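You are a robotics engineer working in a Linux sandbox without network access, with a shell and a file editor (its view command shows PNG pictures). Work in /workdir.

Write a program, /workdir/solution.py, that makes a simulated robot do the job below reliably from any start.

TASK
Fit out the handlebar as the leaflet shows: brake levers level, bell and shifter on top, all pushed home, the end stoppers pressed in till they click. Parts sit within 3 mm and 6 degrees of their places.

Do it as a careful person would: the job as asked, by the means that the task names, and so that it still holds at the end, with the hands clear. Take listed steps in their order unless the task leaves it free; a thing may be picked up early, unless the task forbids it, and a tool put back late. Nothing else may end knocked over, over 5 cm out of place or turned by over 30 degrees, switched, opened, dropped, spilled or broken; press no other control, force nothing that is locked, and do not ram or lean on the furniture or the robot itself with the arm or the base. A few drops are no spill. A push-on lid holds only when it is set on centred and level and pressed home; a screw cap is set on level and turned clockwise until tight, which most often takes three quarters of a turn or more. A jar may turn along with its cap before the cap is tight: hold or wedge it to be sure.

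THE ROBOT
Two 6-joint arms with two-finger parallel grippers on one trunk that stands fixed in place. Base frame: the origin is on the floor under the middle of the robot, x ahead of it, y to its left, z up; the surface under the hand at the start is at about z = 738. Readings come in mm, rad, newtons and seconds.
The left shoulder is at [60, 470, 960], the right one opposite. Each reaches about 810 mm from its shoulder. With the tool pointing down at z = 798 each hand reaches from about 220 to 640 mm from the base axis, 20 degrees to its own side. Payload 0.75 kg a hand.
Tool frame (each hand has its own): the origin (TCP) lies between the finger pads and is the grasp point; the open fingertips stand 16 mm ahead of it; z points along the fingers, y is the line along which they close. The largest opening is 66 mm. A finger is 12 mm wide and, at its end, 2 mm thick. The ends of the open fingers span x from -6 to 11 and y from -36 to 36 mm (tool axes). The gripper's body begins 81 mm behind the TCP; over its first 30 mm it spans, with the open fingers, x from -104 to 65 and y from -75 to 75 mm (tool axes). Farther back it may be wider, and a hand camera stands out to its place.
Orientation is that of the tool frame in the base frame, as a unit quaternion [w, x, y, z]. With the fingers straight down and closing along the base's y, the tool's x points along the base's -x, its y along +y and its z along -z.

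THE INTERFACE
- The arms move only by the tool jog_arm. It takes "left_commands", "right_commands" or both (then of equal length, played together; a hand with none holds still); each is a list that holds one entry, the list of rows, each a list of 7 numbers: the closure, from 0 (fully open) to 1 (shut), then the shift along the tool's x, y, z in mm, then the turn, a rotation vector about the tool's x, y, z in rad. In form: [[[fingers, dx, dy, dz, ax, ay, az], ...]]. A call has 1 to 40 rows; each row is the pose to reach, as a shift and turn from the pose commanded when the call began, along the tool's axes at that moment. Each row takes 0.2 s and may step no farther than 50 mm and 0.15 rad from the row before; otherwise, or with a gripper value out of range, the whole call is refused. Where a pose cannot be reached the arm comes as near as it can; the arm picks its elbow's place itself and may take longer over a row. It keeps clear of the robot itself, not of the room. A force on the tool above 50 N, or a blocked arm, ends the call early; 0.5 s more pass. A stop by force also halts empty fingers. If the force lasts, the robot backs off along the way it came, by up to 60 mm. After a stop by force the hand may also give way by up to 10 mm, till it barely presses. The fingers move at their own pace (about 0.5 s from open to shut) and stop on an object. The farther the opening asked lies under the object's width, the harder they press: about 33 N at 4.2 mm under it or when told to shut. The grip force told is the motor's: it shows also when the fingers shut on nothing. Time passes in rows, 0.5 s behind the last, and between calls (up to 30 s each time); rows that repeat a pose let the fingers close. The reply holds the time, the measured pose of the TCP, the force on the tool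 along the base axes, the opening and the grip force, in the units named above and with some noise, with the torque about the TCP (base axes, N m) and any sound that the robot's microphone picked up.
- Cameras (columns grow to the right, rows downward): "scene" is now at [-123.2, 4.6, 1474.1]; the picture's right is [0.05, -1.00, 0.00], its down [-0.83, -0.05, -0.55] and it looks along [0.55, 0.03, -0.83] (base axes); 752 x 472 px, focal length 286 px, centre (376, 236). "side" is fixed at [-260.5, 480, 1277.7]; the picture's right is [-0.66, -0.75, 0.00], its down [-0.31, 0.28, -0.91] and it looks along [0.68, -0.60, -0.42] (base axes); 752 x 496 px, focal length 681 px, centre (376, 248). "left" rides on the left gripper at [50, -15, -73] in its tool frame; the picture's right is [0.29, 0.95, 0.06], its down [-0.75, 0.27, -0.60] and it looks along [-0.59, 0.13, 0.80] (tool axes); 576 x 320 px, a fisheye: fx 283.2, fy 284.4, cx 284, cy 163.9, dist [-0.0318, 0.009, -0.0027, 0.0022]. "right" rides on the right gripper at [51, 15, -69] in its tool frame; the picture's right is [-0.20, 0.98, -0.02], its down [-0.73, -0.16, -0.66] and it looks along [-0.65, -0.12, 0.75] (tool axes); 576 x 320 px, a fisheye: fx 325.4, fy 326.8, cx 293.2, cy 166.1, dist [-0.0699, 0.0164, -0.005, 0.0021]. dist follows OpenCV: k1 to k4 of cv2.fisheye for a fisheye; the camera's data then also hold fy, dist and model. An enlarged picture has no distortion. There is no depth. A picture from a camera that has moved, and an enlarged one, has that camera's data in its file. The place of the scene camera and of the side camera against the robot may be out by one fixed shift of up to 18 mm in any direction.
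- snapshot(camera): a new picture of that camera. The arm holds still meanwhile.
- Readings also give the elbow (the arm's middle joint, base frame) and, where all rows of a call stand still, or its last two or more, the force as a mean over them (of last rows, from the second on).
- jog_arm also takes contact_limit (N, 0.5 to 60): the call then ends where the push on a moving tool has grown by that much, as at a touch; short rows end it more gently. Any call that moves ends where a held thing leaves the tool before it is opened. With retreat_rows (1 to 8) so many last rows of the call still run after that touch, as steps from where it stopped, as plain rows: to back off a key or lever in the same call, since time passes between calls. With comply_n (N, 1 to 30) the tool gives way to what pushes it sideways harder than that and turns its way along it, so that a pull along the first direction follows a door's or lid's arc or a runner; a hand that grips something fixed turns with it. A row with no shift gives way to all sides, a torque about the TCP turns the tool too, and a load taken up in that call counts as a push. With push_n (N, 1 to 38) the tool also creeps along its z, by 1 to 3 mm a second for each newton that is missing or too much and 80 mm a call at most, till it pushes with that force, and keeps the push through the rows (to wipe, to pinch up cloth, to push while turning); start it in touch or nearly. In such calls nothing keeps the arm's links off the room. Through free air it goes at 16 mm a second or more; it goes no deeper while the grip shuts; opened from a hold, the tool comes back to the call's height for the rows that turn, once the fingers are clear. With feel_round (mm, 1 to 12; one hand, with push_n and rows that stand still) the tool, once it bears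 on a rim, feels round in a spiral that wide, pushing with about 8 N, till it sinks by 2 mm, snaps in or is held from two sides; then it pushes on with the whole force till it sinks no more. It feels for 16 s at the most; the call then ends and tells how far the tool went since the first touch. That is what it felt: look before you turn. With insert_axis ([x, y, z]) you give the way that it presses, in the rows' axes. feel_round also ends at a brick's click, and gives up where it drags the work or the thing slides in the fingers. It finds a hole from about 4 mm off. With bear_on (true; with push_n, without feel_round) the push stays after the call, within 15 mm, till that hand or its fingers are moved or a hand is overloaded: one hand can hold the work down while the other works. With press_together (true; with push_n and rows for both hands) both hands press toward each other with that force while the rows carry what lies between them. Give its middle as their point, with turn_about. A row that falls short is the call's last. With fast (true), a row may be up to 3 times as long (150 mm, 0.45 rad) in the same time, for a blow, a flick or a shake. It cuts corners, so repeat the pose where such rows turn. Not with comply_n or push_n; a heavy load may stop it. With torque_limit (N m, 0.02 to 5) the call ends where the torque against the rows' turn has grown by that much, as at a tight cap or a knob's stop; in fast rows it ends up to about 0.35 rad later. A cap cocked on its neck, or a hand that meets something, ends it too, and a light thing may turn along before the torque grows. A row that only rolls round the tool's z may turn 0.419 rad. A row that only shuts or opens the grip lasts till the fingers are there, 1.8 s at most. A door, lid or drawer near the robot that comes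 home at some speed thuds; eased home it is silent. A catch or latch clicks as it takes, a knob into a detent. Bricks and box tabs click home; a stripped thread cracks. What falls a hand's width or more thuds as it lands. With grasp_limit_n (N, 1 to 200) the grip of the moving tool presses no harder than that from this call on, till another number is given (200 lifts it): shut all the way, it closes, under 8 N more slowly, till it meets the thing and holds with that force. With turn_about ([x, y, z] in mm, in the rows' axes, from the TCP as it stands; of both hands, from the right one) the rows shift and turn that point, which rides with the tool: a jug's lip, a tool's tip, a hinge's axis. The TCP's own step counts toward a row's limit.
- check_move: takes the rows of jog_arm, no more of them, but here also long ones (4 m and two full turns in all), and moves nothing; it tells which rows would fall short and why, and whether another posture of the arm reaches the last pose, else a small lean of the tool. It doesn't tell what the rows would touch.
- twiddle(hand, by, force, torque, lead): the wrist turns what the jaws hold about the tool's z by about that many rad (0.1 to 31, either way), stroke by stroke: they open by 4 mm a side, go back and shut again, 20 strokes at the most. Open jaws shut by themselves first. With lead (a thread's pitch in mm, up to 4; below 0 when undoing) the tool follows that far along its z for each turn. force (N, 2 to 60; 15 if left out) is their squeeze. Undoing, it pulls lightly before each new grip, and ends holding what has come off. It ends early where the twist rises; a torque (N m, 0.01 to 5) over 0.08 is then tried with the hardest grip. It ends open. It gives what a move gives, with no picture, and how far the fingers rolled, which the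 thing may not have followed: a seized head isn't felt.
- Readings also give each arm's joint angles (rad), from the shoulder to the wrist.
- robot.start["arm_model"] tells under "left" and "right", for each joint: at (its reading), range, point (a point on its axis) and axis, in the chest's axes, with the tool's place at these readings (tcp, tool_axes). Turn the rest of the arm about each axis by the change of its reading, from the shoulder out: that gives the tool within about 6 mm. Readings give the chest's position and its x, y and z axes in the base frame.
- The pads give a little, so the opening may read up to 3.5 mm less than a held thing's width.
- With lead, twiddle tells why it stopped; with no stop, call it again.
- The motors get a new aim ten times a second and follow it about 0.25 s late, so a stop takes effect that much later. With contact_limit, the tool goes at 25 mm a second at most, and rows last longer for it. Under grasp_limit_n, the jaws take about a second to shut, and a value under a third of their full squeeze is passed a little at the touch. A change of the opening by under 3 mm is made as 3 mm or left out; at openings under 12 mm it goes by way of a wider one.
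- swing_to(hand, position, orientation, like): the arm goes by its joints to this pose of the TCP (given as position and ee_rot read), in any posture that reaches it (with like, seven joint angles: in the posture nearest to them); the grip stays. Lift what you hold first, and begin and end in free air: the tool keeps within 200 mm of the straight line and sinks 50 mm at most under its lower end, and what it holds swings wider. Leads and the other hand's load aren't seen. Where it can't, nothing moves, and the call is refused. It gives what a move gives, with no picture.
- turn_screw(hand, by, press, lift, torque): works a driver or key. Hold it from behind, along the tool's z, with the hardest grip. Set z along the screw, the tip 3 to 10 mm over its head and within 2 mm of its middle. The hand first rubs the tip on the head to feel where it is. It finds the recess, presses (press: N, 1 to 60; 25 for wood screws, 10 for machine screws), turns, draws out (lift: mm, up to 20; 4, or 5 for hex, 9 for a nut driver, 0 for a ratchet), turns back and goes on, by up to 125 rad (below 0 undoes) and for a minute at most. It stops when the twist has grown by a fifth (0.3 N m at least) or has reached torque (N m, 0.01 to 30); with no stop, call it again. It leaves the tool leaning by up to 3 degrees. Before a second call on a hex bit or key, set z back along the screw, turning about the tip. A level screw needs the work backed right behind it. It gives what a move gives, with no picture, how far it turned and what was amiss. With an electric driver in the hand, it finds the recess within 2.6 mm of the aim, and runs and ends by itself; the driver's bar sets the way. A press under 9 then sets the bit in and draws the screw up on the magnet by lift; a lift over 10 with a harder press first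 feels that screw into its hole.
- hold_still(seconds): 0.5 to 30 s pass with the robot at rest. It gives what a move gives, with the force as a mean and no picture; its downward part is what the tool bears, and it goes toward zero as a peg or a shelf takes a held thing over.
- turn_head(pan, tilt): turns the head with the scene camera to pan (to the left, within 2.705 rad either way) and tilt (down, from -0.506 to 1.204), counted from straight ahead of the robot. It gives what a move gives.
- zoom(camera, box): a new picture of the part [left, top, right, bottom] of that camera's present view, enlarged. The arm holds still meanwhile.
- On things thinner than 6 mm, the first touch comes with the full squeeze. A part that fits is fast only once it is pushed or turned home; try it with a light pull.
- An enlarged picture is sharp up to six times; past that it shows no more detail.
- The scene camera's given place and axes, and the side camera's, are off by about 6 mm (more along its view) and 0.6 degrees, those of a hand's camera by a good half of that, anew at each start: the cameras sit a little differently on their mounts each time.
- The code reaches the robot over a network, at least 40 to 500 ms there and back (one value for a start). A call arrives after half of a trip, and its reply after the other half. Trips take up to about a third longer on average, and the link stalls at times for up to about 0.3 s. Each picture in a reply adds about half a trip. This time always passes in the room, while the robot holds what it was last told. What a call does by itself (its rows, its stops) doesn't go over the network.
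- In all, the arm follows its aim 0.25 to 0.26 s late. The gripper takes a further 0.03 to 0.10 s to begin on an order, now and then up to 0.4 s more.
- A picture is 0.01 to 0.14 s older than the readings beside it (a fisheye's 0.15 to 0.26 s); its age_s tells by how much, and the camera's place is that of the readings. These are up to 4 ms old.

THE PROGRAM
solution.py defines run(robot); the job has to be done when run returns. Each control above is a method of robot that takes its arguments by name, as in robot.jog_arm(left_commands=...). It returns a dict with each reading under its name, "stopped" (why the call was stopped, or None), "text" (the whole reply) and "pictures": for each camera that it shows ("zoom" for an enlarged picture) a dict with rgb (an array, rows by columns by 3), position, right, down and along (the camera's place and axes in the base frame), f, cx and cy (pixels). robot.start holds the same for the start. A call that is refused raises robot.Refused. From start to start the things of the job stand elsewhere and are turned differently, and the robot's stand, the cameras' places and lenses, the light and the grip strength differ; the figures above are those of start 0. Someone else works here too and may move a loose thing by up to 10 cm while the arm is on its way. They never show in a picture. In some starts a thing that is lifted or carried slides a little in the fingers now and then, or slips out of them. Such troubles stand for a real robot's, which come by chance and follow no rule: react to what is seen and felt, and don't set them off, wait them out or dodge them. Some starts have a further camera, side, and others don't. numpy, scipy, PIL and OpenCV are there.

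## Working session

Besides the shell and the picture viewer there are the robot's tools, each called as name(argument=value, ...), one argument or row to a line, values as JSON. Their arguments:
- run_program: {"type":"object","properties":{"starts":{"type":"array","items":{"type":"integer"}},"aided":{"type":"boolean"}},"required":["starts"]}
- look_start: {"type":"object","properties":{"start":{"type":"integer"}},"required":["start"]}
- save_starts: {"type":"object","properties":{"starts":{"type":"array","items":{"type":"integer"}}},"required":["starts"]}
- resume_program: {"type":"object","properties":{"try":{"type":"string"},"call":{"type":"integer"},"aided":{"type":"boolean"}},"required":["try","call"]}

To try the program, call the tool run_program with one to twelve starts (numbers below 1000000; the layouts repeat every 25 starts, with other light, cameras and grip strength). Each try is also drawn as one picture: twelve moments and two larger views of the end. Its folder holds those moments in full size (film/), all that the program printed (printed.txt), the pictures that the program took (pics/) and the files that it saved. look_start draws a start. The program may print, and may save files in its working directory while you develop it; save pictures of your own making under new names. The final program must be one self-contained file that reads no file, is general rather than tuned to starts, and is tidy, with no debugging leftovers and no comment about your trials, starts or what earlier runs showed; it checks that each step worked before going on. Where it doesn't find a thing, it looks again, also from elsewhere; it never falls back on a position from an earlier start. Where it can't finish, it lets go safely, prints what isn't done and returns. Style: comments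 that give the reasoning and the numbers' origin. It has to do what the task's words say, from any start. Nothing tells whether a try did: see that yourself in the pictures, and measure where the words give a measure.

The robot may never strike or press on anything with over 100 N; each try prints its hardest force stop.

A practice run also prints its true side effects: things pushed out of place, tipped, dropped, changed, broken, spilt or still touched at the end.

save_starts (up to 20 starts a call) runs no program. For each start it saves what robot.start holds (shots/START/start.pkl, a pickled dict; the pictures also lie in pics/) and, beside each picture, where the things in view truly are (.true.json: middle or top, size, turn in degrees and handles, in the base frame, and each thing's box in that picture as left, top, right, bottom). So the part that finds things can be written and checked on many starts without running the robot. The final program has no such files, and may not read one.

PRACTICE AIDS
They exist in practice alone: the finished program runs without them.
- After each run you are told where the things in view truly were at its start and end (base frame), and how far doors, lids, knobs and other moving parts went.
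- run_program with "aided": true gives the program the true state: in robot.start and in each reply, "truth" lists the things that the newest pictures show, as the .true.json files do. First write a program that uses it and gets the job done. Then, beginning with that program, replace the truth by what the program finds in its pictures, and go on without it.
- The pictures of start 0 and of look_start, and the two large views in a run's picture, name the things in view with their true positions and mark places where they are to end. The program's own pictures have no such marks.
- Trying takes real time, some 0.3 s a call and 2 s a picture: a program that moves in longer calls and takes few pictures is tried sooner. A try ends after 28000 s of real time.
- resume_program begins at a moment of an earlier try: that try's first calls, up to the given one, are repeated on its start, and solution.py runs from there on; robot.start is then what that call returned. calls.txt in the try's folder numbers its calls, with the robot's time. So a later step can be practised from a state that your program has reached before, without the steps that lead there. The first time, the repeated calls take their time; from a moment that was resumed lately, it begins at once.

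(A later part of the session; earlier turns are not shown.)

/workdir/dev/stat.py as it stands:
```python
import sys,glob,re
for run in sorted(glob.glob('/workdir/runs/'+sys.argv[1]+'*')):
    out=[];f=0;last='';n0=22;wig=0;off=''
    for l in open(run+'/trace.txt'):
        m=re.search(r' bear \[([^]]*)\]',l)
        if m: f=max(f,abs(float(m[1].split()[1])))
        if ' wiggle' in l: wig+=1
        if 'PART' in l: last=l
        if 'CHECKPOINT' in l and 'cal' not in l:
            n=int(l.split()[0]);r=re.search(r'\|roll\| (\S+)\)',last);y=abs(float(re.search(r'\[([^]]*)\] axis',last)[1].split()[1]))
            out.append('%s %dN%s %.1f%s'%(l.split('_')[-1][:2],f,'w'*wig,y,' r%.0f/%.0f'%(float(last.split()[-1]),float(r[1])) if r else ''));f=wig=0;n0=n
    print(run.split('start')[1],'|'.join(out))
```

```bash
cd /workdir && cat src/g_job.py
```

```text
# ----------------------------------------------------------------- the job

LOOKOUT = shift(350, 420, 1080) @ leaning(0)    # base frame: high, and out of the head's sight of the board
HIGH = 190                                      # fingertips this high over the board clear the fitted bar
MOST_GAP, MOST_ROLL = 2.4, 4.5                  # the task's 3 mm and 6 degrees, less the camera's error
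# Bare stretches of the board between the cradles and beside the stand, on a part's own half.
FREE_SPOTS = [(-55, 120), (-55, 250), (-55, 30), (-55, -20), (-70, 205), (60, 190)]


class Job:
    """The two arms and the parts, and the steps by which a part is found, taken and mounted."""

    def __init__(self, robot):
        self.link = Link(robot)
        self.arms = {1: Arm(self.link, 'left', 1), -1: Arm(self.link, 'right', -1)}
        self.parts = leaflet_order()
        self.calibrated = False
        self.rebuild()

    def rebuild(self):
        """Mounted parts count as a piece of the stand."""
        skins = stand_skins() + [apply(shift(z=-0.3) @ on_bar(part.side, part.home, roll(part.pose)), skin)
                                 for part in self.parts if part.mounted for skin in part.skins]
        self.stand, self.kit = Shape(skins), Shape(skins + [BOARD])

    def loose(self, arm, but):
        return [(part.shape, part.place(arm)) for part in self.parts if part is not but and not part.mounted]

    def screens(self, arm, but=None):
        """What may hide that part, or else the stand, from the hand's camera."""
        things = self.loose(arm, but) + ([(self.stand, np.eye(4))] if but else [])
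        return arm.finger_screens() + [(shape, inv(arm.camera()) @ pose) for shape, pose in things]

    def obstacles(self, arm, but, cradles=True):
        things = self.loose(arm, but) + [(self.stand, np.eye(4))] + [(CRADLES, arm.board())] * cradles
        return np.concatenate([apply(pose, shape.cloud) for shape, pose in things])

    # Looking.

    def survey(self):
        """Finds the kit with the head; gives a picture of it and the camera's pose in the kit."""
        self.withdraw()
        for pan, tilt, x in ((0, 0.87, 430), (0.15, 0.8, 530), (-0.15, 0.95, 330)):
            self.link.ask('turn_head', pan=pan, tilt=tilt)
            picture = self.link.ask('zoom', camera='scene', box=[176, 110, 576, 362])['pictures']['zoom']
            camera, view = picture_pose(picture), View(picture)
            # The search covers what both arms reach. A wrong height stands in for the unknown size.
            guesses = [shift(x, y, z) @ turn(yaw * DEG * Z)
                       for y, z, yaw in product((-100, 100), (690, 715, 740), range(-27, 28, 3))]
            found = max((fit(view, self.kit, inv(camera) @ guess, scatter_of(20, (1, 1, 3)))
                         for guess in sweep(View(picture, 160 / picture['f']), camera, self.kit, guesses, 105)),
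                        key=merit)
            if found.score > FAIR_FIT:
                return view, inv(found.pose)
        raise Trouble('the handlebar is not to be seen')

    def calibrate(self):
        """Each hand looks at the kit from four postures, and so learns how its readings err."""
        self.calibrated = False
        view, camera = self.survey()
        kit = picture_pose(view.picture) @ scaled(inv(camera), USUAL_SIZE)
        # The postures differ widely at the wrist, which tells the joints' errors apart.
        posts = (shift(-20, 300, 250) @ leaning(0), shift(-90, 110, 200) @ leaning(15, 0, 80),
                 shift(-60, 300, 150) @ leaning(40, -10), shift(-100, 250, 120) @ leaning(0))
        for arm in self.arms.values():
            arm.opening, seen = WIDEST, 0
            for post in 2 * posts:
                # If a view does not fit, those before it may have been misread.
                if seen == 0:
                    arm.begin(frame(kit[:3, 3], rot(rotvec(kit) * Z)))
                arm.travel(sided(post, arm.side))
                view = arm.view(arm.hand()[:3, 3], 0.7)
                seen = seen + 1 if arm.learn_place(view, self.kit, self.screens(arm)) else 0
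                if seen in (2, 4):
                    arm.learn_bracket(view)
                if seen == 4:
                    break
            self.park(arm)
            if seen < 4:
                raise Trouble(f'the {arm.name} hand does not see the handlebar')
        self.calibrated = True

    def look(self, arm, target, mm=0.7):
        """Takes a picture and finds in it the stand, which may have slid by about mm."""
        view = arm.view(target, 0.58)
        if not arm.learn_place(view, self.stand, self.screens(arm), mm):
            raise Trouble('the handlebar is not to be seen')
        return view

    def measure(self, arm, view, part, mm, degrees, prior=None, least=POOR_FIT):
        """Corrects a part's pose, which is unsure by mm and degrees, or thrice that if it has slid."""
        back, place = inv(arm.camera()), part.place(arm)
        scatter = scatter_of(mm, np.ones(3) * degrees * [1, 0.01 if part.round else 1, 1])
        near, far = (best_fit(view, part.shape, back @ (place if prior is None else prior), times ** 2 * scatter,
                              self.screens(arm, part)) for times in (1, 3))
        # The looser fit always gains a little, so it has to be clearly better.
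        found = far if far.merit > 1.15 * abs(near.merit) else near
        if found.score < least or part.threaded and not part.holder and not part.may_hang(arm.camera() @ found.pose):
            part.lost = not part.holder
            raise Trouble('it is not where it should be')
        part.pose = part.pose @ inv(back @ place) @ found.pose

    def inspect(self, part, poses, hung=False):
        """Looks closely for the part near these poses, and notes its pose if it is there."""
        spot = np.median([apply(pose, part.centre) for pose in poses], axis=0)
        for side, back, spin in product((part.side, -part.side), (55, 40, 20) if hung else (10, 30, 50), (0, 90, 45)):
            arm, hand = self.arms[side], frame(spot) @ sided(leaning(back, 0, spin), side) @ shift(12, 0, -15)
            way = self.way_out(arm, hand, Grasp(hand, 0, WIDEST), self.obstacles(arm, part), 1)
            if way:
                break
        else:
            return False
        arm.opening = WIDEST
        arm.travel(*way[:0:-1])
        view = self.look(arm, spot, 3) if hung else arm.view(spot, 0.62)
        found = recognise(view, arm.camera(), part.shape, poses, self.screens(arm, part))
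        place = arm.camera() @ found.pose
        arm.travel(*way[2:])
        self.park(arm)
        if found.score < FAIR_FIT or not (part.may_hang(place) if hung else self.may_lie(arm, part, place)):
            return False
        part.threaded = hung
        part.pose = on_bar(part.side, abs(place[1, 3]), roll(place)) if hung else inv(arm.board()) @ place
        return True

    def may_lie(self, arm, part, place):
        """Whether the part would rest there on the board or a cradle, and not inside something else."""
        points = apply(place, part.shape.cloud)
        gaps = cKDTree(self.obstacles(arm, part, cradles=False)).query(points)[0]
        return -6 < min(points[:, 2] - ground(points)) < 19 and np.mean(gaps < 3) < 0.15

    def overviews(self):
        """Yields views of the board, each with its camera's pose: the head's, then each hand's."""
        yield self.survey()
        for arm in self.arms.values():
            arm.travel(sided(shift(-60, 200, 260) @ leaning(15, -10), arm.side))
            view, camera = arm.view(apply(arm.hand(), 200 * Z), 0.9), arm.camera()
            self.park(arm)
            yield view, camera

    def find(self, part):
        """Seeks a part that has slipped out or been moved: where it was, then all over the board."""
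        arm = self.arms[part.side]
        last = part.middle(arm)
        # What falls from the bar thuds.
        fallen, self.link.thudded = self.link.thudded, False
        if part.threaded and not fallen:
            for y in np.arange(part.home + 15, BAR_END + part.front, 50):
                rolls = range(0, 1 if part.round else 360, 8)
                if self.inspect(part, [on_bar(part.side, y, back) for back in rolls], hung=True):
                    return
        if self.inspect(part, part.lying(*last[:2])):
            return
        for view, camera in self.overviews():
            # A part may roll a hand's length off the board; farther out stand other things.
            spots = [spot for spot in blots(view, camera, self.obstacles(arm, part, cradles=False))
                     if -200 < spot[0] < 235 and abs(spot[1]) < 450]
            for x, y, _ in sorted(spots, key=lambda spot: length(spot - last) - 10 * ground(spot))[:10]:
                found = recognise(view, camera, part.shape, part.lying(x, y), [(self.stand, inv(camera))])
                x, y, _ = apply(camera @ found.pose, part.centre)
                if found.score > POOR_FIT and self.inspect(part, part.lying(x, y)):
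                    return
        raise Trouble('it is not to be found')

    # Planning.

    def way_out(self, arm, hand, grasp, obstacles, first=0):
        """A free way from that pose of the hand back along the fingers and up, or None.

        Under the bar it leads toward the robot before it rises. It is checked from pose number first on.
        """
        back = hand @ shift(z=-45)
        for x in (back[0, 3], min(back[0, 3], -20)):
            way = [hand, back] + [frame((x, back[1, 3], max(z, back[2, 3])), hand[:3, :3]) for z in (85, HIGH)]
            poses = [blend(a, b, share) for a, b in zip(way[first:], way[first + 1:]) for share in (0, 0.5)]
            if all(arm.ease(pose) > 0.05 and not arm.hits(pose, obstacles, grasp.width, grasp.opening)
                   for pose in poses):
                return way
        return None

    def reaches(self, arm, part, place, grasp, obstacles):
        """Whether the hand can get to this grasp of the part at that place, and away again."""
        hand = place @ grasp.pose
        # Leaning by over 63 degrees, the wrist would come down on the table.
        return (hand[2, 2] < -0.45 and arm.ease(hand) > 0.05
                and not arm.hits(hand, apply(place, part.shape.cloud), grasp.width, grasp.opening)
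                and self.way_out(arm, hand, grasp, obstacles))

    def plan(self, part):
        """Chooses the grasp to mount it by, and a round part's roll, that leave the joints most room."""
        arm = self.arms[part.side]
        place, obstacles = part.place(arm), self.obstacles(arm, part)
        # Rolled, the fingers on the left collar would meet the bell's dome.
        backs = (0, 10, 20, -10, 30, 40, 50) if part.round and part.name != 'left collar' else (0,)
        stations = np.linspace(BAR_END + part.front + 20, part.home, 4)
        choices = []
        for grasp in part.grasps:
            eases = [min(arm.ease(on_bar(part.side, y, back) @ grasp.pose) for y in stations) for back in backs]
            for twin in part.twins * bool(max(eases) > 0.05):
                # A round part is best taken from straight above and from its outboard end.
                plain = (0.5 * (place @ twin)[1, 1] - 3 * (place @ twin @ grasp.pose)[2, 2]) * part.round
                choices.append((min(max(eases), arm.ease(place @ twin @ grasp.pose)) + plain - grasp.cost,
                                twin, grasp, backs[np.argmax(eases)]))
        for ease, twin, grasp, back in sorted(choices, key=lambda choice: -choice[0]):
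            if self.reaches(arm, part, place @ twin, grasp, obstacles):
                part.pose, part.grasp, part.back = part.pose @ twin, grasp, back
                return True
        return False

    def places(self, part, grasp, now):
        """Yields where on the board a part held so might be set down, each with its cost.

        Best is its cradle. A part that cannot roll may also go to a free spot, and if it cannot be
        turned all the way upright, it is left to topple on from as far as the hand gets it. Failing
        that, it goes to a free spot as it lies now, where there is room for a better grasp.
        """
        # Tipped by less than 17 degrees, even a collar falls back upright.
        for twin, tip in product(part.twins, (0, -12, 12)):
            yield abs(tip) / 30, part.cradle @ shift(z=abs(tip) / 8) @ turn(tip * DEG * X) @ twin
        tilts = sorted((leaning(0, out) @ inv(grasp.pose) for out in range(-56, 57, 8)), key=lambda pose: -pose[2, 2])
        costs = [(1 + 2 * np.arccos(np.clip(tilt[2, 2], -1, 1)), tilt) for tilt in tilts[:4 * (not part.round)]]
        for cost, tilt in costs + [(8, now)]:
            lying = part.grounded(tilt, 0, 0)
            for (x, y), yaw in product(FREE_SPOTS, range(0, 360, 45)):
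                pose = shift(x, part.side * y) @ turn(yaw * DEG * Z) @ lying
                if tilt is not now or length((pose - now)[:2, 3]) > 30:
                    yield cost + 0.2 * (3 - np.trace(pose[:3, :3])), pose

    def plan_place(self, arm, part, grasps):
        """The best of these grasps for laying the part right, and the place to lay it."""
        obstacles = self.obstacles(arm, part)
        nearest = cKDTree(obstacles)
        choices = [(cost + grasp.cost, grasp, pose) for grasp in grasps
                   for cost, pose in self.places(part, grasp, part.place(arm))]
        for cost, grasp, pose in sorted(choices, key=lambda choice: choice[0]):
            place = shift(z=1) @ arm.board() @ pose
            if self.reaches(arm, part, place, grasp, obstacles) and (
                    cost < 1 or nearest.query(apply(place, part.shape.cloud[::9]))[0].min() > 8):
                return grasp, place
        return None, None

    # Handling.

    def park(self, arm):
        here = arm.hand()
        arm.travel(shift(z=max(0, HIGH - here[2, 3])) @ here, sided(shift(-30, 260, 200) @ leaning(5), arm.side))

    def approach(self, arm, part):
        """Brings the open hand before the part and looks at it."""
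        way = self.way_out(arm, part.place(arm) @ part.grasp.pose, part.grasp, self.obstacles(arm, part))
        arm.opening = part.grasp.opening
        arm.travel(*way[:0:-1])
        # A cradle fixes a part's height and tilt, but lets it shift and turn.
        self.see_lying(arm, part, *((3, 3) if part.sought or part.threaded else ((10, 18, 1.5), (2, 2, 9))))

    def see_lying(self, arm, part, mm, degrees):
        middle = part.place(arm)[:3, 3]
        view = self.look(arm, middle, 2) if part.threaded else arm.view(middle, 0.58)
        self.measure(arm, view, part, mm, degrees, least=POOR_FIT if part.sought else FAIR_FIT)

    def take(self, arm, part):
        """Looks once more with the fingertips just short of the part, then goes in and shuts them."""
        def hand(short):
            return part.place(arm) @ part.grasp.pose @ shift(z=-short)

        arm.move(hand(18), 8)
< truncated lines 269-304 >
...0:
            here = shift(min(0, -20 - here[0, 3])) @ here
        return here, shift(z=height - here[2, 3]) @ here

    def set_down(self, part):
        """Lays the held part on the board; it may settle otherwise, so it has to be sought again."""
        arm = part.holder
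        grasp, place = self.plan_place(arm, part, [part.grasp])
        hand = (arm.board() @ part.cradle if place is None else place) @ inv(part.pose)
        arm.travel(*self.rise(part, HIGH), shift(z=HIGH - hand[2, 3]) @ hand, shift(z=30) @ hand)
        arm.move(shift(z=12) @ hand, 5)
        arm.move(hand, 2, free=False)
        part.leave()
        part.lost = True
        self.let_go(arm)
        self.park(arm)

    def lay_right(self, part):
        """Picks up a part that cannot be mounted as it lies, and lays it down better."""
        for arm in (self.arms[part.side], self.arms[-part.side]):
            place, obstacles = part.place(arm), self.obstacles(arm, part)
            grasps = [grasp for grasp in part.handles if (part.threaded or abs((place @ grasp.pose)[2, 1]) < 0.35)
                      and self.reaches(arm, part, place, grasp, obstacles)]
            part.grasp, _ = self.plan_place(arm, part, grasps)
            if part.grasp:
                self.approach(arm, part)
                self.take(arm, part)
                self.lift(part)
                return self.set_down(part)
        part.lost = True
        raise Trouble('it lies where no hand can take it')

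    def let_go(self, arm):
        """Opens a little, if the hand holds anything, and draws it back along the fingers."""
        if arm.opening == 0 and arm.width > 5:
            arm.fingers(min(arm.width + 14, WIDEST))
        arm.move(arm.hand() @ shift(z=-45), 9, free=False)

    # Mounting.

    def check_hold(self, part):
        # The thinnest thing pinched, the stopper's stem, is 17 mm across.
        if part.holder.width < 10:
            raise Trouble('it slipped out')

    def see_held(self, part, slid=0.7):
        arm = part.holder
        self.check_hold(part)
        self.measure(arm, self.look(arm, part.place(arm)[:3, 3], slid), part, 1.5, 3)

    def see_threaded(self, part):
        """On the bar, only a held part's place along it and its turn are left to be seen."""
        arm = part.holder
        self.check_hold(part)
        view = self.look(arm, part.place(arm)[:3, 3])
        self.measure(arm, view, part, (0.4, 2, 0.4), (1.5, 2.5, 1.5), part.on_axis(self.link.snapped and part.home))
        off = (BAR - part.place(arm)[:3, 3]) * [1, 0, 1]
        if length(off) > 3:
            raise Trouble('it has missed the bar')
        part.pose = inv(arm.hand()) @ frame(off) @ part.place(arm)
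        if part.grasp.off_axis and arm.ease(part.hand_for(part.home)) < 0.7 * arm.ease(part.seat() @ part.grasp.pose):
            # It has pivoted so far that the elbow would run straight; the bar will pivot it back.
            part.pose = frame(axes=inv(part.pose @ part.grasp.pose)[:3, :3]) @ part.pose

    def offer(self, part):
        """Sets the part on the bar's end. The camera sees both, so its own errors drop out."""
        arm, mouth = part.holder, BAR_END + part.front
        arm.travel(*self.rise(part, 140), shift(-90, 0, 15) @ part.hand_for(mouth + 45), part.hand_for(mouth + 30))
        self.see_held(part, 3)
        for _ in range(3):
            arm.move(part.hand_for(mouth + 10), 4)
            self.see_held(part)
            arm.move(part.hand_for(mouth + 3), 2)
            arm.settle(part.hand_for(mouth + 3), 1.2)
            part.threaded = True
            if self.slide(part, mouth - 9, 1.5, self.see_held):
                return
            arm.move(part.hand_for(mouth + 22), 4, free=False)
            part.threaded = False
        raise Trouble('it does not go onto the bar')

    def wiggle(self, part, radius):
        """Circles the part about the bar's axis while it bears lightly on whatever stops it."""
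        arm, ahead = part.holder, part.hand_for(part.along() - 6)
        turns = np.arange(1, 25) / 8
        offsets = [rot(2 * np.pi * t * Y) @ (radius * min(t / 1.5, 1, 2 * (3 - t)) * X) for t in turns]
        arm.play([arm.solve(frame(offset) @ ahead) for offset in offsets], free=False)

    def slide(self, part, y, stride, see):
        """Slides the part to y, wiggling it ever wider if it sticks; the soft arm may trail by 5 mm."""
        for radius in (0, 1.3, 2, 3):
            if radius:
                self.wiggle(part, radius)
            part.holder.move(part.hand_for(y), stride, free=False)
            see(part)
            if part.along() < y + 5:
                return True
        return False

    def thread(self, part):
        """Leads the part along the bar to 5 mm short of its place, with a look after each stretch."""
        for advance in (15, 35, 45, 45, 45):
            goal = max(part.along() - advance, part.home + 5)
            if part.along() > part.home + 14 and not self.slide(part, goal, 4, self.see_threaded):
                raise Trouble('it sticks')

    def hold_bar(self, arm):
        """The stand is loose and slides from about 14 N on, so the other hand holds the bar."""
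        hand = max((on_bar(arm.side, 200, back) @ sided(leaning(0, 10), arm.side) for back in (10, 20, 0, 30, 40)),
                   key=arm.ease)
        arm.opening = 50
        arm.travel(hand @ shift(z=-75), hand @ shift(z=-30))
        self.look(arm, BAR + arm.side * 150 * Y, 3)
        arm.move(hand @ shift(z=14), 6)
        arm.settle(hand @ shift(z=14), 1.5)
        arm.fingers(0)
        if arm.width < 12:
            raise Trouble('the other hand missed the bar')

    def press(self, arm, way, forces, enough):
        """Presses ever harder along the bar, against the other hand, till a snap, a pop or enough(force)."""
        helper, snapped = self.arms[-arm.side], self.link.snapped
        start, hold = arm.hand(), helper.hand()
        for newtons in forces:
            # The stand's own friction takes the first few newtons.
            if newtons > 6:
                helper.bear(hold, -(newtons - 4) * way)
            if self.link.snapped != snapped or not arm.bear(shift(y=(arm.hand() - start)[1, 3]) @ start, newtons * way):
                break
            # No part is pressed over more than 15 mm; a hand that goes farther has slid off.
            if self.link.snapped != snapped or max(arm.miss(start), helper.miss(hold)) > 20 or enough(newtons):
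                break
        # Eased all the way, either arm's friction may pull a part back off its catch.
        least = 5 * self.link.snapped * (way[1] * arm.side < 0)
        for easing in (*range(newtons - 8, least, -10), least):
            arm.bear(arm.hand(), easing * way)
            if newtons > 6:
                helper.bear(helper.hand(), -max(easing - 4, 0.6 * least) * way)

    def press_held(self, part, forces):
        """Presses the held part inward, but stops when it turns; tells if it slid in the fingers or jammed.

        A finger is 10 mm wide, so a slide of 6 mm is near its last hold. A detent stops a part
        1 to 2 mm short of home; what stops it farther out is a jam.
        """
        def fails(newtons):
            if newtons < 7:
                return False
            self.see_threaded(part)
            slid.append(part.along() - part.side * (arm.hand() - part.grasp.pose)[1, 3])
            faults.append(slid[-1] > min(6, slid[0] + 2.5) or newtons > 12 and part.along() > part.home + 4.5)
            return faults[-1] or part.askew() > 3.5

        arm, slid, faults = part.holder, [], []
        if not self.link.snapped:
            self.press(arm, -part.side * Y, forces, fails)
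        return any(faults)

    def twist(self, part, degrees):
        """Twists the pinch on a lever's ring, with the ring against its detent.

        Pinched squarely, the ring slides in the fingers at 0.4 times their squeeze, too little for a
        stiff detent. Twisted by 18 degrees, one finger bears on its outer edge and adds half as much.
        """
        arm = part.holder
        if not part.grasp.off_axis:
            arm.move(part.hand_for(part.home - 1), 3, free=False)
            place = part.place(arm)
            arm.move(arm.hand() @ turn(part.side * degrees * DEG * Z), free=False)
            part.pose = inv(arm.hand()) @ place

    def latch(self, part):
        """Presses a lever, the bell or the shifter over its detent, which locks whatever roll it has."""
        arm = part.holder
        for first in (5, 8, 8, 8):
            if self.link.snapped and part.askew() > MOST_ROLL:
                self.press(arm, part.side * Y, range(5, 24, 3), lambda _: part.along() > part.home + 3)
            # The roll is set on a run inward, which leaves each joint's friction taken up that way.
            for _ in range(2):
                if part.askew() > 1.8 and not self.link.snapped:
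                    arm.move(part.hand_for(part.home + 16), 4, free=False)
                    arm.move(part.hand_for(part.home + 4), 3, free=False)
                    self.see_threaded(part)
            self.twist(part, 18)
            failed = self.press_held(part, (2, *range(first, 24, 3)))
            self.twist(part, -18)
            if self.link.snapped:
                self.see_threaded(part)
                if part.askew() < MOST_ROLL:
                    return
            elif failed:
                for grasp in part.grasps:
                    grasp.cost += 3 * (grasp.off_axis == part.grasp.off_axis)
                raise Trouble('this grasp does not push it home')
        raise Trouble('it does not latch level')

    def press_stopper(self, arm, part):
        """Fingers round the head would meet the grip, so the shut hand presses on it from outside."""
        def felt_at():
            return abs(arm.hand()[1, 3]) - beyond

        # The head is 9.7 mm high. Leaning out by 19 degrees, the fingers' inner edge is upright,
        # 5 mm from their middle.
        beyond = 9.7 + 5
        hand = max((on_bar(part.side, abs(part.pose[1, 3]) + beyond, back) @ shift(z=-8)
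                    @ sided(leaning(0, 19), part.side) for back in (0, 10, 20, 30, 40)), key=arm.ease)
        arm.opening = 0
        arm.travel(shift(0, 16 * part.side, 35) @ hand, shift(y=14 * part.side) @ hand)
        arm.move(shift(y=2 * part.side) @ hand, 3, free=False)
        # A push fit takes up to 28 N. Caught by a barb farther out, it would only tilt and spring away.
        self.press(arm, -part.side * Y, range(2, 30, 3), lambda newtons: newtons > 6 and felt_at() > part.home + 6)
        part.pose = part.seat() if self.link.snapped else on_bar(part.side, felt_at())
        arm.move(shift(y=12 * part.side) @ arm.hand(), 6)
        self.let_go(arm)
        arm.fingers(WIDEST)

    def see_seated(self, arm, part):
        view = self.look(arm, part.pose[:3, 3], 2)
        self.measure(arm, view, part, (0.4, 2.5, 0.4), (1, 2.5, 1))

    def put_on(self, arm, part):
        """Takes the part, threads it, presses it home, lets go and sees where it sits."""
        if not self.plan(part):
            raise Trouble('it cannot be taken as it lies')
        if part.latches:
            self.hold_bar(self.arms[-part.side])
        self.take(arm, part)
        if not part.threaded:
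            self.lift(part)
            self.offer(part)
        self.thread(part)
        if part.kind == 'stopper':
            # Its barbs, 5 mm apart, catch on the bar's rim, so it is coaxed past them before it is pressed.
            for y in (part.home + 2, part.home - 1.5):
                self.slide(part, y, 1.5, self.see_threaded)
            self.press_held(part, range(5, 21, 3))
            if part.along() > part.home + 5:
                raise Trouble('it sticks')
        elif part.latches:
            self.latch(part)
        else:
            # Collars and grips slide freely, and only have to touch the part before.
            self.press(arm, -part.side * Y, (3, 5, 6, 6), lambda newtons: newtons > 3 and part.along() < part.home + 1)
        part.leave(self.link.snapped)
        self.let_go(arm)
        self.see_seated(arm, part)
        if part.kind == 'stopper' and not self.link.snapped and abs(part.pose[1, 3]) < part.home + 6:
            self.press_stopper(arm, part)
            self.see_seated(arm, part)

    def is_home(self, part):
        return (part.threaded and abs(abs(part.pose[1, 3]) - part.home) < MOST_GAP and part.askew() < MOST_ROLL
                and (self.link.snapped or not part.latches))

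    def mount(self, part):
        arm, helper = self.arms[part.side], self.arms[-part.side]
        self.approach(arm, part)
        if not self.is_home(part):
            self.put_on(arm, part)
        if not self.is_home(part):
            raise Trouble('it is not home')
        part.mounted, self.link.snapped = True, False
        self.rebuild()
        self.retire(helper)
        self.park(arm)

    def retire(self, arm):
        if arm.hand()[2, 3] < HIGH - 20:
            self.let_go(arm)
            self.park(arm)

    def clear(self, part):
        """After a trouble: lays down what is held, unless it has latched, and takes both hands away."""
        if part.holder and not self.link.snapped:
            with suppress(Trouble):
                self.check_hold(part)
                if part.threaded:
                    self.lift(part)
                self.set_down(part)
        if part.holder:
            part.leave(self.link.snapped)
            part.lost = not self.link.snapped
        for arm in self.arms.values():
            with suppress(Trouble):
                self.retire(arm)
        self.withdraw()

    def withdraw(self):
        for side, arm in self.arms.items():
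            with suppress(Trouble):
                arm.swing(sided(LOOKOUT, side))

    def fit_out(self, part):
        """Tries to mount one part. Repeated troubles may come from the calibration, so it is renewed."""
        for attempt in range(1, 11):
            if part.mounted:
                break
            try:
                if attempt % 4 == 0 or not self.calibrated:
                    self.calibrate()
                if part.lost:
                    self.find(part)
                    part.lost, part.sought = False, True
                if self.plan(part):
                    self.mount(part)
                else:
                    self.lay_right(part)
            except Trouble as trouble:
                print(f'{part.name}, attempt {attempt}: {trouble}')
                self.clear(part)


def run(robot):
    job = Job(robot)
    for part in job.parts:
        job.fit_out(part)
        # Each part goes on behind the one before, so none can be left out.
        if not part.mounted:
            break
    job.withdraw()
    missing = [part.name for part in job.parts if not part.mounted]
    print('Not mounted: ' + ', '.join(missing) + '.' if missing else 'The handlebar is fitted out.')
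```

```bash
cd /workdir && sed -n 265,308p src/g_job.py; python dev/stat.py 044 | tail -30; python dev/st3.py lever 044 | cut -c1-200 | tail -30
```

```text
        def hand(short):
            return part.place(arm) @ part.grasp.pose @ shift(z=-short)

        arm.move(hand(18), 8)
        self.see_lying(arm, part, 2, 2)
        arm.settle(hand(17), 2)
        arm.move(hand(0), 4, free=False)
        if arm.miss(hand(0)) > 1.3:
            arm.move(hand(0), free=False)
        if arm.miss(hand(0)) > 5:
            raise Trouble('something keeps the fingers from it')
        arm.fingers(0)
        self.link.thudded = False
        part.pose, part.holder = inv(arm.hand()) @ part.place(arm), arm
        # The fingers draw it to their middle.
        part.pose = shift(y=(inv(part.grasp.pose) - part.pose)[1, 3]) @ part.pose
        # The pads give by about 2 mm.
        if abs(arm.width + 2 - part.grasp.width * arm.errors[SIZE]) > 5:
            part.leave()
            part.lost = True
            raise Trouble('the fingers did not shut on it squarely')

    def lift(self, part):
        """Takes the held part off the bar or the board, and sees how it sits in the fingers."""
        arm = part.holder
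        if part.threaded:
            run = BAR_END + part.front + 30 - part.along()
            arm.move(shift(y=part.side * run) @ arm.hand(), 5, free=False)
            if part.along() < BAR_END + part.front:
                raise Trouble('it does not come off the bar')
            part.threaded = False
        else:
            arm.move(shift(z=45) @ arm.hand(), 9, free=False)
        self.check_hold(part)
        self.measure(arm, arm.view(part.place(arm)[:3, 3], 0.58), part, 2, 4)

    def rise(self, part, height):
        """The poses by which the held part gets up to that height, clear of the bar."""
        here = part.holder.hand()
        if abs(here[1, 3]) < BAR_END + 25 and here[0, 3] < 130:
            here = shift(min(0, -20 - here[0, 3])) @ here
        return here, shift(z=height - here[2, 3]) @ here

    def set_down(self, part):
51 le 5N 94.7|le 8N 94.7|be 5N 111.6|sh 8Nww 112.0|co 5N 125.6|co 5N 125.2|gr 5N 183.9|gr 5Nww 183.7|st 11N 238.0|st 14N 238.2
55 le 5N 94.3|le 8Nww 94.1|be 14N 111.4|sh 5N 111.4|co 5N 125.5|co 5N 125.5|gr 6N 181.9|gr 6N 184.0|st 17N 237.9|st 20N 238.6
56 le 8N 94.4|le 5N 95.1|be 11N 111.1|sh 8N 111.8|co 5N 125.1|co 5N 126.2|gr 5N 183.3|gr 5N 183.8|st 5N 237.8|st 5N 238.3
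58 le 8N 94.2|le 5N 95.6|be 14Nww 111.3|sh 14N 111.6|co 5N 124.9|co 5N 125.8|gr 5N 183.6|gr 5N 184.1|st 11N 237.9|st 14N 238.4
59 76 8N 273.7|80 0N 273.7|le 11N 94.1|18 11N 276.7|19 0N 276.7|le 11N 94.3|29 17N 111.5|30 0N 111.5|32 0N 277.3|33 0N 262.5|36 0N 262.5|39 0N 289.1|41 0N 139.5|44 0N 262.9|be 11N 111.1|sh 11N 111.6|co 5N 125.0|co 5Nww 125.0|gr 5N 183.5|gr 5Nww 183.7|st 11N 238.2|st 17N 238.3
61 le 8N 94.1|le 5N 94.5|be 14N 111.3|sh 14N 111.4|co 6Nww 125.4|co 6N 125.4|gr 5N 184.8|gr 6N 183.7|st 8Nww 237.9|st 5N 238.5
62 le 0N 94.2|le 5N 93.6|be 11N 111.3|sh 14Nww 111.5|co 5Nww 125.7|co 5N 125.3|gr 6N 183.8|gr 5N 183.3|st 17N 238.0|st 17N 238.3
63 le 8N 94.2|le 11N 94.6|be 11N 111.5|sh 11Nwwww 111.7|co 5Nwwww 125.2|co 5N 126.5|gr 5N 183.8|gr 5N 183.7|st 20Nww 238.3|st 11N 238.4
64 le 8N 94.5|le 11N 94.0|be 14N 111.1|sh 14N 111.7|co 6N 124.8|co 5Nww 126.1|gr 5N 183.5|gr 6N 183.4|st 20N 238.1|st 14N 238.4
66 le 8N 94.3|le 5N 94.6|be 17N 111.2|sh 11N 111.2|co 5Nww 124.9|co 5N 126.3|gr 5N 183.9|gr 5N 183.9|st 20N 238.3|st 17N 238.2
67 le 11N 94.5|le 11N 94.6|be 14N 111.2|sh 5N 111.5|co 5N 125.4|co 5N 125.1|gr 5N 184.4|gr 5N 184.5|st 17N 237.8|st 20N 238.5
93 le 11N 94.6|77 0N 94.6|81 0N 94.6|le 11N 96.0|be 14Nww 111.4|sh 8N 111.5|co 5N 125.7|29 6N 127.6|co 5N 126.1|gr 6N 183.8|37 5N 185.9|gr 5N 183.7|st 17N 238.0|st 8Nww 238.1
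51l z28.6 short -1.2 side 1.0 w 28.9   SNAP
51r z27.6 short -0.3 side 0.7 w 28.9   SNAP
55l z28.0 short -0.1 side 1.0 w 27.9   SNAP
55r z27.8 short 0.1 side 0.6 w 27.7   SNAP
56l z29.7 short 1.3 side 1.0 w 29.4   SNAP
56r z27.3 short 0.6 side 0.7 w 29.4   SNAP
58l z27.5 short -0.3 side 0.9 w 28.4   SNAP
58r z28.4 short 0.1 side 0.8 w 28.0   SNAP
59l z27.1 short 1.5 side 1.5 w 29.2 8:96.6/4.2   this grasp does not push
59l z15.9 short 0.9 side 0.6 w 16.7 8:93.7/-1.2 5:92.6/0.1  SNAP
59r z27.9 short 0.4 side 3.7 w 29.6 8:97.5/2.4 11:97.2/4.2   this grasp does not push
59r z17.0 short -0.5 side 1.5 w 16.7 8:95.4/0.2 5:94.2/0.0  SNAP
61l z24.9 short 0.6 side 0.5 w 27.7   SNAP
61r z28.3 short -1.4 side 1.5 w 27.7   SNAP
62l z28.5 short -0.6 side 0.3 w 29.3   SNAP
62r z27.8 short -0.3 side 1.3 w 29.3   SNAP
63l z28.0 short 0.3 side 1.3 w 27.7   SNAP
63r z27.8 short -0.7 side 0.7 w 27.7 8:94.7/-2.1  SNAP
64l z28.0 short -0.8 side 2.6 w 27.7   SNAP
64r z27.8 short -0.4 side 0.7 w 27.7 8:94.2/-2.5  SNAP
66l z27.2 short 0.8 side 0.7 w 27.8   SNAP
66r z27.4 short -0.8 side 1.3 w 27.8   SNAP
67l z28.9 short 0.6 side 0.5 w 27.6 8:96.0/-2.8  SNAP
67r z27.4 short 0.4 side 0.4 w 27.3 8:96.1/-3.3  SNAP
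93l z27.5 short 0.8 side 0.9 w 28.0 8:95.3/-3.6  SNAP
93r z22.8 short 0.8 side 0.8 w 28.1 8:96.3/-3.0  SNAP
```

```bash
cd /workdir && cat src/e_arm.py
```

```text
# -------------------------------------------------------------------- arms

JOINTS = [0, 1, 3, 4, 5, 6]             # the readings' third joint is a dummy
JOINT_AXES = (Z, Y, Y, Z, Y, Z)
FINGERTIPS = shift(1.9, 0, 16)          # the point between the fingers' ends, from the TCP
WIDEST = 66.0                           # the gripper's largest opening
TRUNK_EDGE = (160, 870)                 # x and z; check_move keeps the wrist's axis up to 72 mm from it
# What stands between an arm's readings and the hand's true place in the kit: the joints' zeros and
# sag, the camera's mount, the board's pose, how far the stand has slid on it, and the kit's size.
# REST is what they leave unexplained, about half a millimetre; it holds only near where it was seen.
ZEROS, SAG, MOUNT, KIT, SLID, REST, SIZE = (*(slice(k, k + 6) for k in range(0, 36, 6)), 36)
STATES = SIZE + 1
REST_SCATTER = scatter_of(0.5, 0.2)
# N mm per rad, from the shoulder out: how a joint's torque reading grows with its lag.
STIFFNESS = np.array([155, 265, 227, 72, 80, 15]) * 1e3


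class Trouble(Exception):
    """A step that did not work."""


class Link:
    """Calls the robot's controls and listens: a catch snaps as it takes and pops as it lets go."""

    def __init__(self, robot):
        self.robot = robot
        self.snapped = self.thudded = False

    def ask(self, control, **arguments):
        try:
            reply = getattr(self.robot, control)(**arguments)
        except self.robot.Refused as refusal:
            raise Trouble(f'the robot refused: {refusal}') from refusal
        for sound in re.findall(r'\w+', ' '.join(re.findall(r'heard:(.*)', reply['text']))):
            self.snapped = sound in ('snap', 'click') or self.snapped and sound != 'pop'
            self.thudded |= sound == 'thud'
        return reply


def picture_pose(picture):
    axes = np.transpose([picture['right'], picture['down'], picture['along']])
    return frame(picture['position'], Rotation.from_matrix(axes).as_matrix())


def scaled(pose, factor):
    return frame(pose[:3, 3] * factor, pose[:3, :3])


def blend(first, second, share):
    turned = first[:3, :3] @ rot(share * rotvec(inv(first) @ second))
    return frame(first[:3, 3] + share * (second[:3, 3] - first[:3, 3]), turned)


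class Arm:
    """One arm, steered by where its fingertips truly are in the kit's frame.

    Two things are learnt as it works: from its camera, how the true pose differs from the
    readings; from the readings, how far each joint stays behind its command.
    """

    def __init__(self, link, name, side):
        self.link, self.name, self.side = link, name, side
        start = link.robot.start
        model = start['arm_model'][name]
        points = np.array(model['point'] + [model['tcp']])[[1, 3, 5, 7]]
        self.shoulder = points[0] + start['chest position']
        self.links = length(np.diff(points, axis=0))
        self.read(start)
        self.aim, self.opening = self.q, WIDEST
        senses = np.sign(np.sum(self.chain(self.q)[1][3:].T * np.array(model['axis'])[JOINTS], 1))
        travel = np.array(model['range'])[JOINTS].T - np.array(model['at'])[JOINTS]
        self.low, self.high = np.sort(self.q + senses * travel, axis=0)
        self.lens = start['pictures'][name]
        self.bracket = inv(self.reading) @ picture_pose(self.lens)
        self.begin(np.eye(4))

    def begin(self, kit):
        """Forgets all it has learnt, and starts from a rough pose of the kit in the base frame."""
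        self.kit = kit
        self.errors = np.zeros(STATES)
        self.errors[SAG], self.errors[SIZE] = [0, 0, 0.003, 0.004, 0, 0], USUAL_SIZE
        # The doubts follow the robot's data: 2 to 6 degrees at the hand, mostly from the light wrist;
        # 3.5 mm and 0.4 degrees for its camera; 18 mm for the head's; some percent for the size.
        self.doubt = np.diag(np.r_[0.015, 0.015, 0.02, 0.05, 0.04, 0.06, 0, 0.0015, 0.002, 0.004, 0.006, 0,
                                   3.5, 3.5, 3.5, 0.007, 0.007, 0.007, 18, 18, 18, 0.004, 0.004, 0.015,
                                   np.zeros(6), np.sqrt(np.diag(REST_SCATTER)), 0.03] ** 2)
        # A joint comes to rest droop plus or minus play (rad) short of its command. These first
        # values are the mean and half the difference of its misses when moved to and fro.
        self.lags = np.array([[0, -25, -6, 0, 0, 0], [3, 20, 5, 4, 4, 5.5]]).T / 1e3
        self.lag_doubt = np.array([np.diag([0.005, 0.25 * play]) ** 2 for play in self.lags[:, 1]])

    # Kinematics. Joint angles count from an arm that points straight up.

    def chain(self, q):
        """The TCP's pose in the base frame, and its Jacobian."""
        pose, places, axes = frame(self.shoulder), [], []
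        upper, fore, hand = self.links
        for angle, axis, link in zip(q, JOINT_AXES, (0, upper, fore, 0, hand, 0)):
            places.append(pose[:3, 3])
            axes.append(pose[:3, :3] @ axis)
            pose = pose @ turn(angle * axis) @ shift(z=link)
        return pose, np.c_[np.cross(axes, pose[:3, 3] - places), axes].T

    def angles(self, pose):
        """The joint angles for a pose of the TCP; beyond its reach the elbow is straight."""
        upper, fore, hand = self.links
        wrist = apply(pose, -hand * Z) - self.shoulder
        bend = np.arccos(np.clip((wrist @ wrist - upper ** 2 - fore ** 2) / (2 * upper * fore), -1, 1))
        lean = np.arccos(unit(wrist)[2]) - np.arctan2(fore * np.sin(bend), upper + fore * np.cos(bend))
        heading = np.arctan2(wrist[1], wrist[0])
        rest = rot(-(lean + bend) * Y) @ rot(-heading * Z) @ pose[:3, :3]
        return np.array([heading, lean, bend, np.arctan2(rest[1, 2], rest[0, 2]),
                         np.arccos(np.clip(rest[2, 2], -1, 1)), np.arctan2(rest[2, 1], -rest[2, 0])])

    def bending(self, q, errors):
        """True less read angles: wrong zeros, and sag by the lever of the hand's weight."""
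        pose, jacobian = self.chain(q)
        levers = (jacobian[:3].T + np.cross(jacobian[3:].T, -130 * pose[:3, 2]))[:, 2] / -100
        return errors[ZEROS] + errors[SAG] * levers

    def place(self, on_tool, q, errors):
        """The true pose, in the stand's frame, of something that rides on the tool."""
        tool = self.chain(q + self.bending(q, errors))[0] @ step(errors[REST])
        return step(errors[SLID]) @ scaled(inv(self.kit @ step(errors[KIT])) @ tool @ on_tool, 1 / errors[SIZE])

    def board(self):
        """The board's pose in the stand's frame, which is the kit's till the stand slides."""
        return step(self.errors[SLID])

    def hand(self, q=None):
        return self.place(FINGERTIPS, self.q if q is None else q, self.errors)

    def camera(self, errors=None):
        errors = self.errors if errors is None else errors
        return self.place(self.bracket @ step(errors[MOUNT]), self.q, errors)

    def solve(self, hand):
        """The readings at which the hand truly has this pose."""
        tips = self.kit @ step(self.errors[KIT]) @ scaled(inv(self.board()) @ hand, self.errors[SIZE])
        q = self.angles(tips @ inv(step(self.errors[REST]) @ FINGERTIPS))
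        return q - self.bending(q, self.errors)

    def ease(self, hand):
        """1 for a pose well clear of joint stops, a straight elbow or wrist and the trunk, 0 at any of them."""
        q = self.solve(hand)
        stops = min((q - self.low).min(), (self.high - q).min())
        wrist = apply(self.chain(q)[0], np.outer(range(-220, -70, 20), Z))
        room = length(np.maximum(wrist[:, [0, 2]] - TRUNK_EDGE, 0)).min() - 72
        return min(1, q[2] / 0.9, q[4] / 0.5, stops / 0.15, room / 20)

    def hits(self, hand, points, width, opening):
        """Whether the hand meets the ground or any of these points, as it shuts from opening to width."""
        tool = scaled(hand, self.errors[SIZE]) @ inv(FINGERTIPS)
        corners = apply(tool, [(x, way * (y + opening / 2), z) for z, *xs, _, y in HAND for x in xs for way in (1, -1)])
        if (corners[:, 2] < ground(corners)).any():
            return True
        x, y, z = apply(inv(tool), points * self.errors[SIZE]).T
        x0, x1, y0, y1 = (np.interp(z, HAND[:, 0], bounds) for bounds in HAND.T[1:])
        return ((z < HAND[-1, 0]) & (x > x0) & (x < x1) & (abs(y) > y0 + width / 2) & (abs(y) < y1 + opening / 2)).any()

    # Moving.

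    def read(self, reply):
        w, *xyz = reply[self.name + '_ee_rot']
        self.reading = frame(reply[self.name + '_position'], Rotation.from_quat([*xyz, w]).as_matrix())
        self.q = self.angles(self.reading)
        self.width = reply[self.name + '_grip_width']
        self.reply = reply

    def follow(self, reply):
        """Takes in the readings after a move; REST fades over about 150 mm or 0.6 rad."""
        before = self.reading
        self.read(reply)
        moved = unstep(inv(before) @ self.reading)
        fading = np.ones(STATES)
        fading[REST] = kept = np.exp(-length(moved[:3]) / 150 - length(moved[3:]) / 0.6)
        self.errors *= fading
        self.doubt *= np.outer(fading, fading)
        self.doubt[REST, REST] += (1 - kept ** 2) * REST_SCATTER

    def swing(self, pose):
        """Goes through free air to a pose of the TCP in the base frame, which also resets the command."""
        x, y, z, w = Rotation.from_matrix(pose[:3, :3]).as_quat().tolist()
        self.follow(self.link.ask('swing_to', hand=self.name, position=pose[:3, 3].tolist(), orientation=[w, x, y, z]))
        self.aim = self.angles(pose)

    def lag_terms(self, q, ways):
        """The shoulder's droop and friction grow with the reach; the other joints' stay."""
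        load = np.ones(6)
        load[1] = length((self.chain(q)[0][:3, 3] - self.shoulder)[:2]) / 500
        return np.c_[load, load * np.clip(ways / 0.001, -1, 1)]

    def send(self, aims):
        """Plays joint commands as rows, safely within the 50 mm and 0.15 rad that a row may step."""
        fine = [self.aim]
        for aim in aims:
            last = fine[-1]
            hop = unstep(inv(self.chain(last)[0]) @ self.chain(aim)[0])
            count = 1 + int(max(length(hop[:3]) / 44, length(hop[3:]) / 0.13, abs(aim - last).max() / 0.2))
            fine += list(np.linspace(last, aim, count + 1)[1:])
        for first in range(1, len(fine), 40):
            batch = fine[first:first + 40]
            moves = [inv(self.chain(self.aim)[0]) @ self.chain(aim)[0] for aim in batch]
            rows = [np.r_[1 - self.opening / WIDEST, move[:3, 3], rotvec(move)].tolist() for move in moves]
            self.follow(self.link.ask('jog_arm', **{self.name + '_commands': [rows]}))
            self.aim = batch[-1]
            if self.reply['stopped']:
                # Till the next swing, the command is known only roughly.
                self.aim = self.q + self.lag(self.q, self.aim - self.q)
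                raise Trouble(self.reply['stopped'])

    def lag(self, q, ways):
        return np.sum(self.lag_terms(q, ways) * self.lags, 1)

    def play(self, path, free=True):
        """Leads the joints through a list of postures, each command ahead by that joint's lag.

        The last row is repeated for the 0.25 s that the arm follows late. Unless something may have
        stopped the hand, its miss at the end corrects the lags, by a Kalman step for each joint.
        """
        aims, last = [], self.q
        for q in path:
            terms, lag = self.lag_terms(q, q - last), self.lag(q, q - last)
            aims += [q + lag] if aims else [last + lag, q + lag]
            last = q
        self.send(aims + 2 * aims[-1:])
        if (free or self.miss(self.hand(last)) < 3.5) and self.ease(self.hand(last)) > 0.25:
            for joint in np.flatnonzero(abs(terms[:, 1]) >= terms[:, 0]):
                doubt = self.lag_doubt[joint] + np.diag([0.0012, 0.0002]) ** 2
                gain = doubt @ terms[joint] / (terms[joint] @ doubt @ terms[joint] + 0.0025 ** 2)
                self.lags[joint] += gain * np.clip(last[joint] - self.q[joint], -0.02, 0.02)
                self.lag_doubt[joint] = doubt - np.outer(gain, terms[joint] @ doubt)

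    def bear(self, hand, force):
        """Presses with a force (N) at a pose, by winding the joints' springs up past their friction.

        Tells whether the robot let it: in a stretched arm, friction can double the reading that stops it.
        """
        q = self.solve(hand)
        ways = self.solve(frame(unit(force)) @ hand) - q
        slopes = self.chain(q)[1][:3]
        aim = q + self.lag(q, ways) + slopes.T @ unit(slopes @ ways) * length(force) / STIFFNESS
        with suppress(Trouble):
            self.send([*np.linspace(self.aim, aim, 4)[1:], aim, aim])
        return not self.reply['stopped']

    def line(self, start, goal, stride):
        hop = unstep(inv(start) @ goal)
        count = 1 + int(max(length(hop[:3]) / stride, length(hop[3:]) / 0.1))
        return [self.solve(blend(start, goal, (k + 1) / count)) for k in range(count)]

    def move(self, goal, stride=15, free=True):
        """Goes straight to a pose of the fingertips, stride mm a row; free tells that nothing is touched."""
        self.play(self.line(self.hand(), goal, stride), free)

    def travel(self, *goals):
        """Long moves: the fingertips go straight, and the wrist turns joint by joint, never flipping."""
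        path, start = [self.q], self.hand()
        for goal in goals:
            first, last = path[-1], self.solve(goal)
            count = 1 + int(max(length((goal - start)[:3, 3]) / 35, abs(last - first).max() / 0.1))
            for share in np.arange(1, count + 1) / count:
                turned = self.hand(first + share * (last - first))[:3, :3]
                path.append(self.solve(frame(blend(start, goal, share)[:3, 3], turned)))
            start = goal
        self.play(path[1:])

    def miss(self, goal):
        return length((self.hand() - goal)[:3, 3])

    def settle(self, goal, within):
        for _ in range(4):
            if self.miss(goal) > within:
                self.move(goal)

    def fingers(self, opening):
        self.opening = opening
        self.send([self.aim] * 3)

    # Seeing.

    def finger_screens(self):
        """The fingers and their poses in the camera's frame, shrunk or grown to the kit's measure."""
        tool = np.diag([1 / self.errors[SIZE]] * 3 + [1]) @ inv(self.bracket @ step(self.errors[MOUNT]))
        return [(finger, tool @ shift(y=way * self.width / 2)) for way, finger in FINGERS.items()]

    def view(self, target, angle):
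        """A picture that reaches angle (rad) to all sides of a point in the kit."""
        x, y, z = apply(inv(self.camera()), target)
        bent = self.lens['f'] * np.arctan2(np.hypot(x, y), z) / max(np.hypot(x, y), 1e-6)
        size = np.array(self.lens['rgb'].shape[1::-1])
        half = np.minimum(self.lens['f'] * angle, size / 2)
        middle = np.clip([self.lens['cx'] + bent * x, self.lens['cy'] + bent * y], half, size - half)
        box = np.r_[middle - half, middle + half].round().tolist()
        return View(self.link.ask('zoom', camera=self.name, box=box)['pictures']['zoom'])

    def learn(self, view, shape, expected, screens=(), slid=0):
        """Fits a shape whose pose in the camera is expected(errors), and corrects the errors by it.

        slid is a guess (mm) at how far the stand has slid since it was last seen.
        """
        def slopes(errors):
            back = inv(expected(errors))
            return np.transpose([unstep(back @ expected(errors + nudge)) * 1e4 for nudge in np.eye(STATES) / 1e4])

        def trial(mm):
            widened = self.doubt.copy()
            widened[SLID, SLID] += scatter_of((mm, mm, 0), (0, 0, mm / 4))
            return best_fit(view, shape, expected(self.errors), slope @ widened @ slope.T + floor, screens), widened

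        slope, floor = slopes(self.errors), scatter_of(0.05, 0.02)
        found, doubt = trial(slid)
        if slid and found.score < GOOD_FIT:
            # It may have slid farther; but a wider search gains some ten points by chance alone.
            far, widened = trial(8)
            if far.score > FAIR_FIT and far.merit > max(found.merit, 0) + 16:
                found, doubt = far, widened
        if found.score < POOR_FIT:
            return False
        # An iterated Kalman step, since the first corrections are too large to be linear.
        change = np.zeros(STATES)
        for _ in range(3):
            gain = doubt @ slope.T @ inv(slope @ doubt @ slope.T + floor)
            change = gain @ (unstep(inv(expected(self.errors + change)) @ found.pose) + slope @ change)
            remains = np.eye(STATES) - gain @ slope
            slope = slopes(self.errors + change)
        self.errors += change
        self.doubt = remains @ doubt @ remains.T + gain @ (found.scatter + floor) @ gain.T
        return True

    def learn_place(self, view, shape, screens, slid=0):
        return self.learn(view, shape, lambda errors: inv(self.camera(errors)), screens, slid)

    def learn_bracket(self, view):
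        """The open fingers in the picture tell how the camera truly sits on the hand."""
        tip = [skin[1:] + self.width / 2 * Y for skin in finger_skins(FINGER_TIP)]
        return self.learn(view, Shape(tip + mirrored(tip)), lambda errors: inv(self.bracket @ step(errors[MOUNT])))
```

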